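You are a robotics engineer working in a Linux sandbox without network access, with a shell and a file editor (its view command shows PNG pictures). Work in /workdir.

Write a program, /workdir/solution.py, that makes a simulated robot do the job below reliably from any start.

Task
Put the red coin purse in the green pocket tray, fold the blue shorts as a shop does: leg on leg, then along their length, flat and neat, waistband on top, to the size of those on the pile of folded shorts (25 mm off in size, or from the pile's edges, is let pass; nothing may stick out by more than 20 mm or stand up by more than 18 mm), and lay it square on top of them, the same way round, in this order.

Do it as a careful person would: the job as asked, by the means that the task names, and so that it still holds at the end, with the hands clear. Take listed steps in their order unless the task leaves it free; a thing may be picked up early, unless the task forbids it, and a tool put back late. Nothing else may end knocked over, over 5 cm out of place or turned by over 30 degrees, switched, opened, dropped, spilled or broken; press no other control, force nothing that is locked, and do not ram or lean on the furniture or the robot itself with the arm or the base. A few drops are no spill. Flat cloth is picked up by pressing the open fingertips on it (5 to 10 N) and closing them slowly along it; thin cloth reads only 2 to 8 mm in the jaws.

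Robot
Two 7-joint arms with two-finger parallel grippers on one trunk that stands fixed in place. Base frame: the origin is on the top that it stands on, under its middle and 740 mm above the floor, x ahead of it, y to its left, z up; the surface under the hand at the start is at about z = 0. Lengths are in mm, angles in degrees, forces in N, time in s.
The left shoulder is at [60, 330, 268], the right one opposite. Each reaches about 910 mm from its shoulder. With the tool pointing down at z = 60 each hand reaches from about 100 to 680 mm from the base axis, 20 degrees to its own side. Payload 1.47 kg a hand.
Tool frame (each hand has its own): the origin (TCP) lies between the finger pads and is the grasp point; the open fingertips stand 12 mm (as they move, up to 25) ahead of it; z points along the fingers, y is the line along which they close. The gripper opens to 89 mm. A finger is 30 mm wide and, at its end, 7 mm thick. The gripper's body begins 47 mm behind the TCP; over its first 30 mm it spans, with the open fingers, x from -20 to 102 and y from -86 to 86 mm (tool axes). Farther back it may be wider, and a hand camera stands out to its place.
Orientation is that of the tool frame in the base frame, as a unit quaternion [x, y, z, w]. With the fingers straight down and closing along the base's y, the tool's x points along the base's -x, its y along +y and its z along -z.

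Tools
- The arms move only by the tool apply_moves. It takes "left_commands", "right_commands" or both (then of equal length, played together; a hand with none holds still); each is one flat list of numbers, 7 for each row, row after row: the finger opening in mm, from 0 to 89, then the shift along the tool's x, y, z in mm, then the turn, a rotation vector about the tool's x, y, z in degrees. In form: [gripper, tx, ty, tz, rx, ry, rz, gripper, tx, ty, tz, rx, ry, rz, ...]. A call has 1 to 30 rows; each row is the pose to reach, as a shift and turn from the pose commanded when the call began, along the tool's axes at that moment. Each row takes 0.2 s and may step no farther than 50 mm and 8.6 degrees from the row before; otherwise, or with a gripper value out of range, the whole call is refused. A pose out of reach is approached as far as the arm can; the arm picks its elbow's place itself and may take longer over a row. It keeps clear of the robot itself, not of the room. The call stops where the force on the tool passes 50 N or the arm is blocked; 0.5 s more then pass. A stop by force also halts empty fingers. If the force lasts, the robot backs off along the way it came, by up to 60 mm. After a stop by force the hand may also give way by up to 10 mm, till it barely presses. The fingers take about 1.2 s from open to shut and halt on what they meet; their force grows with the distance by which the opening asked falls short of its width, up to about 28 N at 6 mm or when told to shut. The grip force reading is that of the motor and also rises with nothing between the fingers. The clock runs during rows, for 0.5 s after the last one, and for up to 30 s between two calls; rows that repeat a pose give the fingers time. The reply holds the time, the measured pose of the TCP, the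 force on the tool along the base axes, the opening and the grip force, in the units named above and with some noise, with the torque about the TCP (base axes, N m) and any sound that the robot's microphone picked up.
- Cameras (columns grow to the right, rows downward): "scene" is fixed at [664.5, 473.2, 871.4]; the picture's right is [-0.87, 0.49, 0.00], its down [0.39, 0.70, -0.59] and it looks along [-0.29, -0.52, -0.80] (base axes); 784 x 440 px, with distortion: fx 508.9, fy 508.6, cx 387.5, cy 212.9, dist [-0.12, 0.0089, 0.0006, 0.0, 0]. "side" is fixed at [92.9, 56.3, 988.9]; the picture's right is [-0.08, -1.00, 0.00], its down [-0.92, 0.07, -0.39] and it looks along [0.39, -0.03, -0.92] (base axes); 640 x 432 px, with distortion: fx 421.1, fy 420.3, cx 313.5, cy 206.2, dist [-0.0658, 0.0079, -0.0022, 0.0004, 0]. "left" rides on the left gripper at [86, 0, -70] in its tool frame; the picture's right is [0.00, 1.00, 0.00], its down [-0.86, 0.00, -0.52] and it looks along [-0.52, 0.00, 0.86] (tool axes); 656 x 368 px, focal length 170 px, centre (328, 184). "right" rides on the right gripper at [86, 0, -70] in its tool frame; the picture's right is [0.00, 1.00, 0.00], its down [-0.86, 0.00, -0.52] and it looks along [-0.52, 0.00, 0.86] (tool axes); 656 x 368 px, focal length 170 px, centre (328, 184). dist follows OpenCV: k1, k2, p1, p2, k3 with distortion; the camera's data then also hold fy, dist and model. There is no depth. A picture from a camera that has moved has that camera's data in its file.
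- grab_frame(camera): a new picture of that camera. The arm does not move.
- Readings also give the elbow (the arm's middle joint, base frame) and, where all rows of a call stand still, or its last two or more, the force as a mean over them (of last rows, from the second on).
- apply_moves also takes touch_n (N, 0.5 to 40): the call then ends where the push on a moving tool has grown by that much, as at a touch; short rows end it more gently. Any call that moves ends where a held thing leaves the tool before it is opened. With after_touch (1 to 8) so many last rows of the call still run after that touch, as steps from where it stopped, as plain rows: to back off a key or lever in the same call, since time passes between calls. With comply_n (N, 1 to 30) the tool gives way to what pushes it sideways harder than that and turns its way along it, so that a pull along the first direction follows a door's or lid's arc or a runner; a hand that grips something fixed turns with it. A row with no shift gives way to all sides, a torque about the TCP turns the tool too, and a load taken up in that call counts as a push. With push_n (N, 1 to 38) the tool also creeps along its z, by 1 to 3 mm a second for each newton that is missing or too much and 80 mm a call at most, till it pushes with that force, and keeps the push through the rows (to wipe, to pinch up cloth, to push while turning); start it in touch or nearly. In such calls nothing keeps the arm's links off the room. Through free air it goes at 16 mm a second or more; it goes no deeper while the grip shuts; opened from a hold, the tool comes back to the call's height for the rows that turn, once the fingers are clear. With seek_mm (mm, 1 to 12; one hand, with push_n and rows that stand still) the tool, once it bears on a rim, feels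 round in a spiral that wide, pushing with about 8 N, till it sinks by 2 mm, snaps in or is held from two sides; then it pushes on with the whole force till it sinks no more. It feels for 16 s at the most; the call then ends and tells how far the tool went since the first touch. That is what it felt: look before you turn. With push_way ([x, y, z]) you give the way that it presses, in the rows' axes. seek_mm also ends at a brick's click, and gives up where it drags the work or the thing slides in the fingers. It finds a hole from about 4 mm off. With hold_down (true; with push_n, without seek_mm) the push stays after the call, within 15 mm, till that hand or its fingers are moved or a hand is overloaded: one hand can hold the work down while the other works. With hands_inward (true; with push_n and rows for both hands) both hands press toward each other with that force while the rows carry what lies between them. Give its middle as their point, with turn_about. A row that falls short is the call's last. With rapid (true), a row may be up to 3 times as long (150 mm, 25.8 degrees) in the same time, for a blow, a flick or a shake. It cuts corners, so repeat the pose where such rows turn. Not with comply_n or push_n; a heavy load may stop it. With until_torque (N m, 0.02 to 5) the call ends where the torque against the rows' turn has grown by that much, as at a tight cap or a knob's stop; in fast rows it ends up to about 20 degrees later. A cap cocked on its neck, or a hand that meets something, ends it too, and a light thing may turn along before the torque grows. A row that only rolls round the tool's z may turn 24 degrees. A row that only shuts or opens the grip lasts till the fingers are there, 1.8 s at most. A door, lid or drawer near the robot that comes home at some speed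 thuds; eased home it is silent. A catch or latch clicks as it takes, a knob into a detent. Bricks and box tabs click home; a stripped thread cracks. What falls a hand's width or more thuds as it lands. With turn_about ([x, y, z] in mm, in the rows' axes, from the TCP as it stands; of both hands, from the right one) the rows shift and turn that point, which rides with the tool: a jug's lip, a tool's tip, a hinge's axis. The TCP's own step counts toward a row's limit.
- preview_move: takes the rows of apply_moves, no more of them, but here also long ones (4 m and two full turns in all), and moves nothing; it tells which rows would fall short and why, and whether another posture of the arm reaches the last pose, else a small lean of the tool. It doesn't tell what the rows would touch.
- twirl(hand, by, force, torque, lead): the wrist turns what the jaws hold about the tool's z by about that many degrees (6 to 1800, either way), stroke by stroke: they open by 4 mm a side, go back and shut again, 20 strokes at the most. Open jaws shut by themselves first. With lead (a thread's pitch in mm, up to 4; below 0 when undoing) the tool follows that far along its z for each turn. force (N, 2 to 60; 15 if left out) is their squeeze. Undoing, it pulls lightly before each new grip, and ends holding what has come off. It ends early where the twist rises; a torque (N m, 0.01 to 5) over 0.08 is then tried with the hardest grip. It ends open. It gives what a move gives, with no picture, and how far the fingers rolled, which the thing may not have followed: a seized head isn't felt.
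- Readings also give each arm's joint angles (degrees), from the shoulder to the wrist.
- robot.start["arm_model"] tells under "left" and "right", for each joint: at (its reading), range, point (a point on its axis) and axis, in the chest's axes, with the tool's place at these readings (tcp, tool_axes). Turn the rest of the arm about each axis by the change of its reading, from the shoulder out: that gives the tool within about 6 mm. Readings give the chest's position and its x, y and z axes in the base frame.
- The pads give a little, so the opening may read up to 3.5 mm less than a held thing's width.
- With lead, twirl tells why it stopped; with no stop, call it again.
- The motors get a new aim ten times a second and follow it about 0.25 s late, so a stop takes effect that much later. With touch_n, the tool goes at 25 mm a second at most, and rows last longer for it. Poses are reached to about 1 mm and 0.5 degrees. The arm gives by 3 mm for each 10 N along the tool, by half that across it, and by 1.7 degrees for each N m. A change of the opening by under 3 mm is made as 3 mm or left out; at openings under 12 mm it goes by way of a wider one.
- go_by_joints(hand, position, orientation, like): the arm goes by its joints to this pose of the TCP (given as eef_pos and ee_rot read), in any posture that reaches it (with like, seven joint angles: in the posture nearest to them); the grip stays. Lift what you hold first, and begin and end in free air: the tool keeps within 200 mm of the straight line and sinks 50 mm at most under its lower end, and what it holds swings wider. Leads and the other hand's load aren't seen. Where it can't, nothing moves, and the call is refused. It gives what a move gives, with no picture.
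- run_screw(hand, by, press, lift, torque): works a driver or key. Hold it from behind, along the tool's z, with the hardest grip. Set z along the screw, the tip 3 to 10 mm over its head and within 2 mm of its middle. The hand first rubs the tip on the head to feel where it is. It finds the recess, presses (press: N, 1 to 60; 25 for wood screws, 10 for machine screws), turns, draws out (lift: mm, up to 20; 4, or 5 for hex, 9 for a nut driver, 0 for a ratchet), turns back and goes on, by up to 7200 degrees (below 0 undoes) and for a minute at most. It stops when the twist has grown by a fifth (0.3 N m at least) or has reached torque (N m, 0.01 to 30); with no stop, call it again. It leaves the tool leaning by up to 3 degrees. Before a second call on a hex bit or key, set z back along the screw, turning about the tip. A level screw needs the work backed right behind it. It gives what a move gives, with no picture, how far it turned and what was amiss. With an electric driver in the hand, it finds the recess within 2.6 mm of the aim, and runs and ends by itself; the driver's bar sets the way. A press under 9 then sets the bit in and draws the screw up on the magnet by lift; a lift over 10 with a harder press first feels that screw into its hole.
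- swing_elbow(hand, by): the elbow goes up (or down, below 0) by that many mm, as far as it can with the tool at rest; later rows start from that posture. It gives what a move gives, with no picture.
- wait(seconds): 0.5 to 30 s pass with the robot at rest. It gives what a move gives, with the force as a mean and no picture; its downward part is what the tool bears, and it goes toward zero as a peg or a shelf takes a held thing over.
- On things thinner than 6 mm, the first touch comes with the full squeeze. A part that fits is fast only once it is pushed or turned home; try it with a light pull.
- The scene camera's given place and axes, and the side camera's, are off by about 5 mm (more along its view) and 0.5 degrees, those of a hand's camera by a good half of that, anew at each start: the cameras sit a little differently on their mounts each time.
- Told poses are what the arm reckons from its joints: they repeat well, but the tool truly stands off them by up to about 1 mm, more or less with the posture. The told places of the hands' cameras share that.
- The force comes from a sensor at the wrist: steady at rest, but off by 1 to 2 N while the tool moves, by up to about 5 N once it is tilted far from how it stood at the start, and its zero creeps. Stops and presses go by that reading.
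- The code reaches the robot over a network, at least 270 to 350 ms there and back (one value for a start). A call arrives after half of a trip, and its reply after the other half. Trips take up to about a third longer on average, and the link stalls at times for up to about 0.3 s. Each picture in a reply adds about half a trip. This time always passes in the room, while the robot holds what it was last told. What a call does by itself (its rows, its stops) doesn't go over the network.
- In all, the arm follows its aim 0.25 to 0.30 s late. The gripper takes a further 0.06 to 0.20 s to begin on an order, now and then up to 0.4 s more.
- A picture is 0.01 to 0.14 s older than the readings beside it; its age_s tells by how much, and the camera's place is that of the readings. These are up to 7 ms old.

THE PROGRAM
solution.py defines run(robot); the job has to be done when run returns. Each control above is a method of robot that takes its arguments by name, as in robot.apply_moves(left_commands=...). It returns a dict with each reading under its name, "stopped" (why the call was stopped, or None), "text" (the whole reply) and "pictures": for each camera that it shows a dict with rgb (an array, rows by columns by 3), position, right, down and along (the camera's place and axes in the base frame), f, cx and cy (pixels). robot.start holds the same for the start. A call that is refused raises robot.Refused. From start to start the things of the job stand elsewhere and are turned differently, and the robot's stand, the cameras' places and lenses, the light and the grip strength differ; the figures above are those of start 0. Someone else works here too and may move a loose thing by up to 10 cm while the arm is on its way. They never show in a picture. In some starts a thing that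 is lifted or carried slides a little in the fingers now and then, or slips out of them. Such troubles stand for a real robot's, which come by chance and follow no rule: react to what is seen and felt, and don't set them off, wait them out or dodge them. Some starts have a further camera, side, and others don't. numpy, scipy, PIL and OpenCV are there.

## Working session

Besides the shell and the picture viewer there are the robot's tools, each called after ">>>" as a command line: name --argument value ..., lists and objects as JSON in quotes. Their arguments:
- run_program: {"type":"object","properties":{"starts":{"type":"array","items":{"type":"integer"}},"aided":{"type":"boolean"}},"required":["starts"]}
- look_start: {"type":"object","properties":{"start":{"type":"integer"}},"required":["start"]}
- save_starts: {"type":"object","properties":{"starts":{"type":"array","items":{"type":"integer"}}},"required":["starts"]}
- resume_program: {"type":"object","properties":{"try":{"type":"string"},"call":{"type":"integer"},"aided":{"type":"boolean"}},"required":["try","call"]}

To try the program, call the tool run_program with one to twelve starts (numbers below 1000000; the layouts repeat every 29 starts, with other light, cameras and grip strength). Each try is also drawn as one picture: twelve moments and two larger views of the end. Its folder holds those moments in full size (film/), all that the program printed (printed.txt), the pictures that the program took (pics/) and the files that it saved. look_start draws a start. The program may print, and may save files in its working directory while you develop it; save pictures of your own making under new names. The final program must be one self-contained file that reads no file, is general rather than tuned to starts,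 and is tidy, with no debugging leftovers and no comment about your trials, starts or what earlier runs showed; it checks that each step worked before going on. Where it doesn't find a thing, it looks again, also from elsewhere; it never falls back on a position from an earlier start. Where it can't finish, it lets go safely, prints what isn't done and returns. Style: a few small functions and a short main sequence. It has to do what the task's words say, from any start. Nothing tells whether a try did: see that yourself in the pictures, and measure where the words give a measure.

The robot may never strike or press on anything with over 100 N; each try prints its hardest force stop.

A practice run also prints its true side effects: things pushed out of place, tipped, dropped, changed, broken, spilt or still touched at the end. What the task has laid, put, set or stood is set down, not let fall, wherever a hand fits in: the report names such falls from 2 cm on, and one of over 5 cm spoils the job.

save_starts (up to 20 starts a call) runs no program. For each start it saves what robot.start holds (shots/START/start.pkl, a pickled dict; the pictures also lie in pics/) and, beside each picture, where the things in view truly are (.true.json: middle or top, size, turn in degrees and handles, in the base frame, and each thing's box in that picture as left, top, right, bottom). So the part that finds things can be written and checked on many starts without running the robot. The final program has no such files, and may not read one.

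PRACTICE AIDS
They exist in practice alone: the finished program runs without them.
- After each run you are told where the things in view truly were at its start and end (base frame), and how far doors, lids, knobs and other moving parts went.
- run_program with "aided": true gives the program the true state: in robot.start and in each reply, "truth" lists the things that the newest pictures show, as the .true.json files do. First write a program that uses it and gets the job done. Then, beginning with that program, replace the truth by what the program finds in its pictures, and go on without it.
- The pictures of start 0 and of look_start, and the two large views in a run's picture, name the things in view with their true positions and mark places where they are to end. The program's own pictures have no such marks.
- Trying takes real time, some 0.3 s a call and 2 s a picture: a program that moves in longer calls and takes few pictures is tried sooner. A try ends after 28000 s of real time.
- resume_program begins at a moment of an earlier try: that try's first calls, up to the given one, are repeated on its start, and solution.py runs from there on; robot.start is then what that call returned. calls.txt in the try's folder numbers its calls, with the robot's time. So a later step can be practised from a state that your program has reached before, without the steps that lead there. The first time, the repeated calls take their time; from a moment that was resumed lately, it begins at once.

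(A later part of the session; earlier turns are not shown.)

View /workdir/dev/b.png

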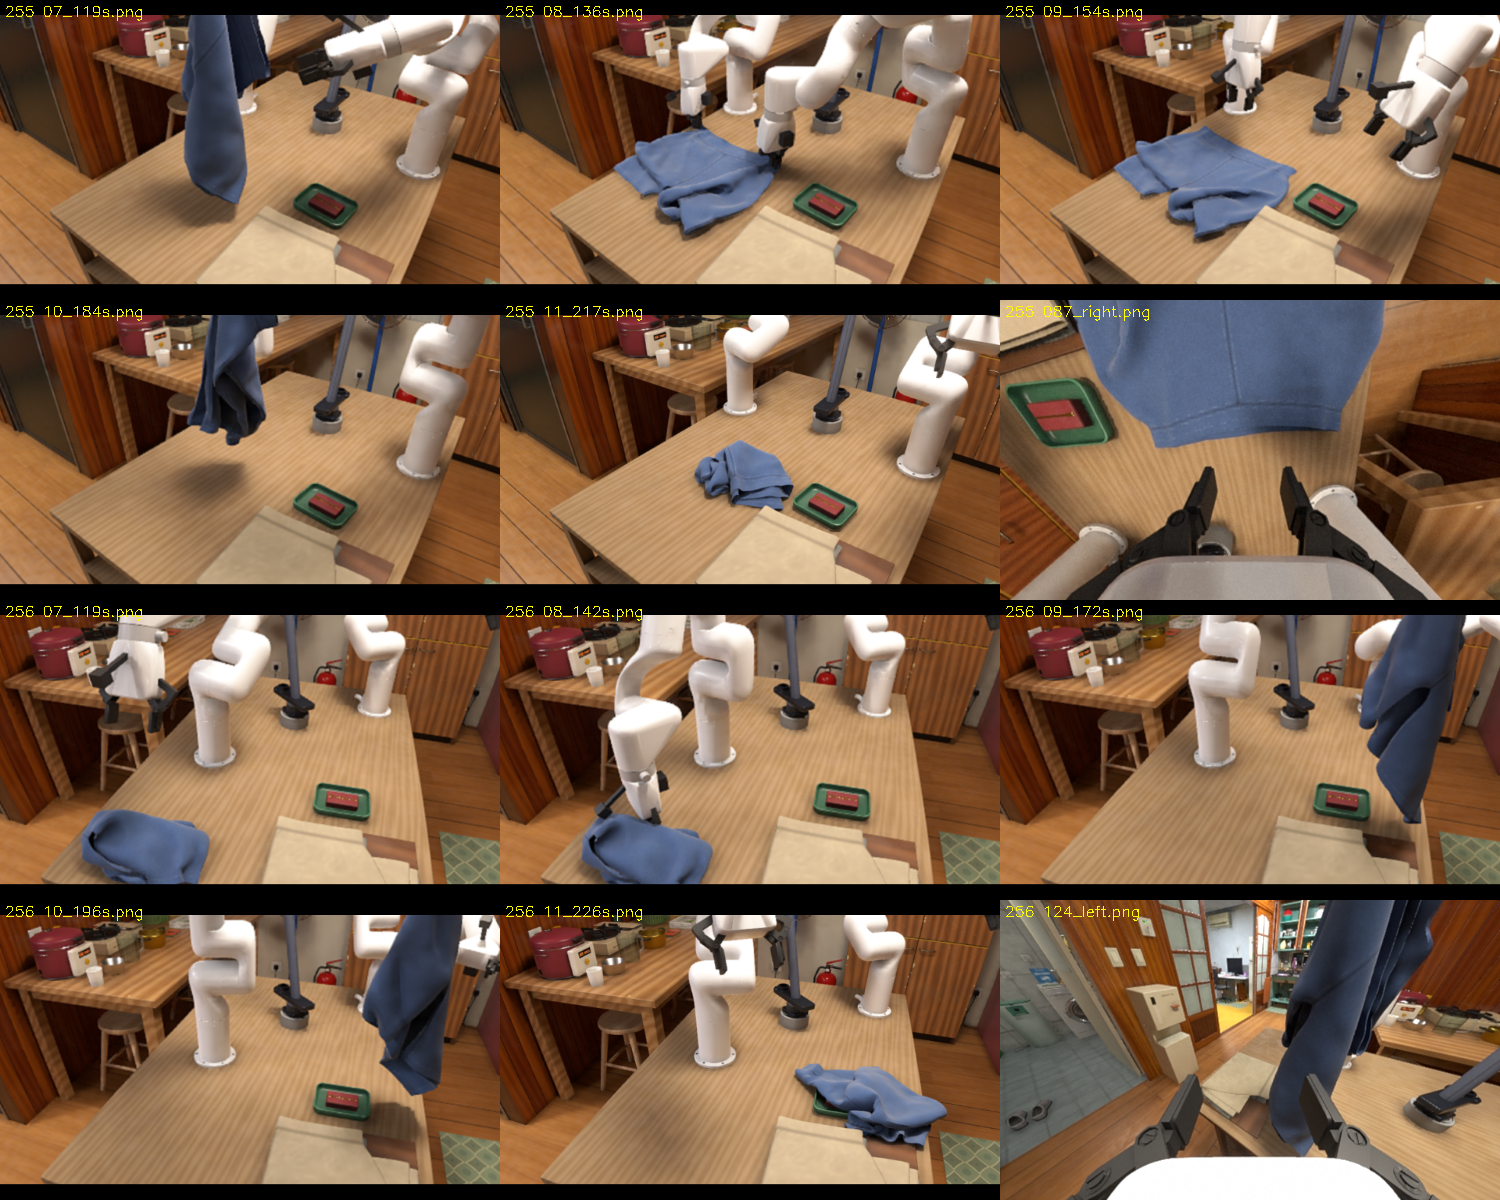

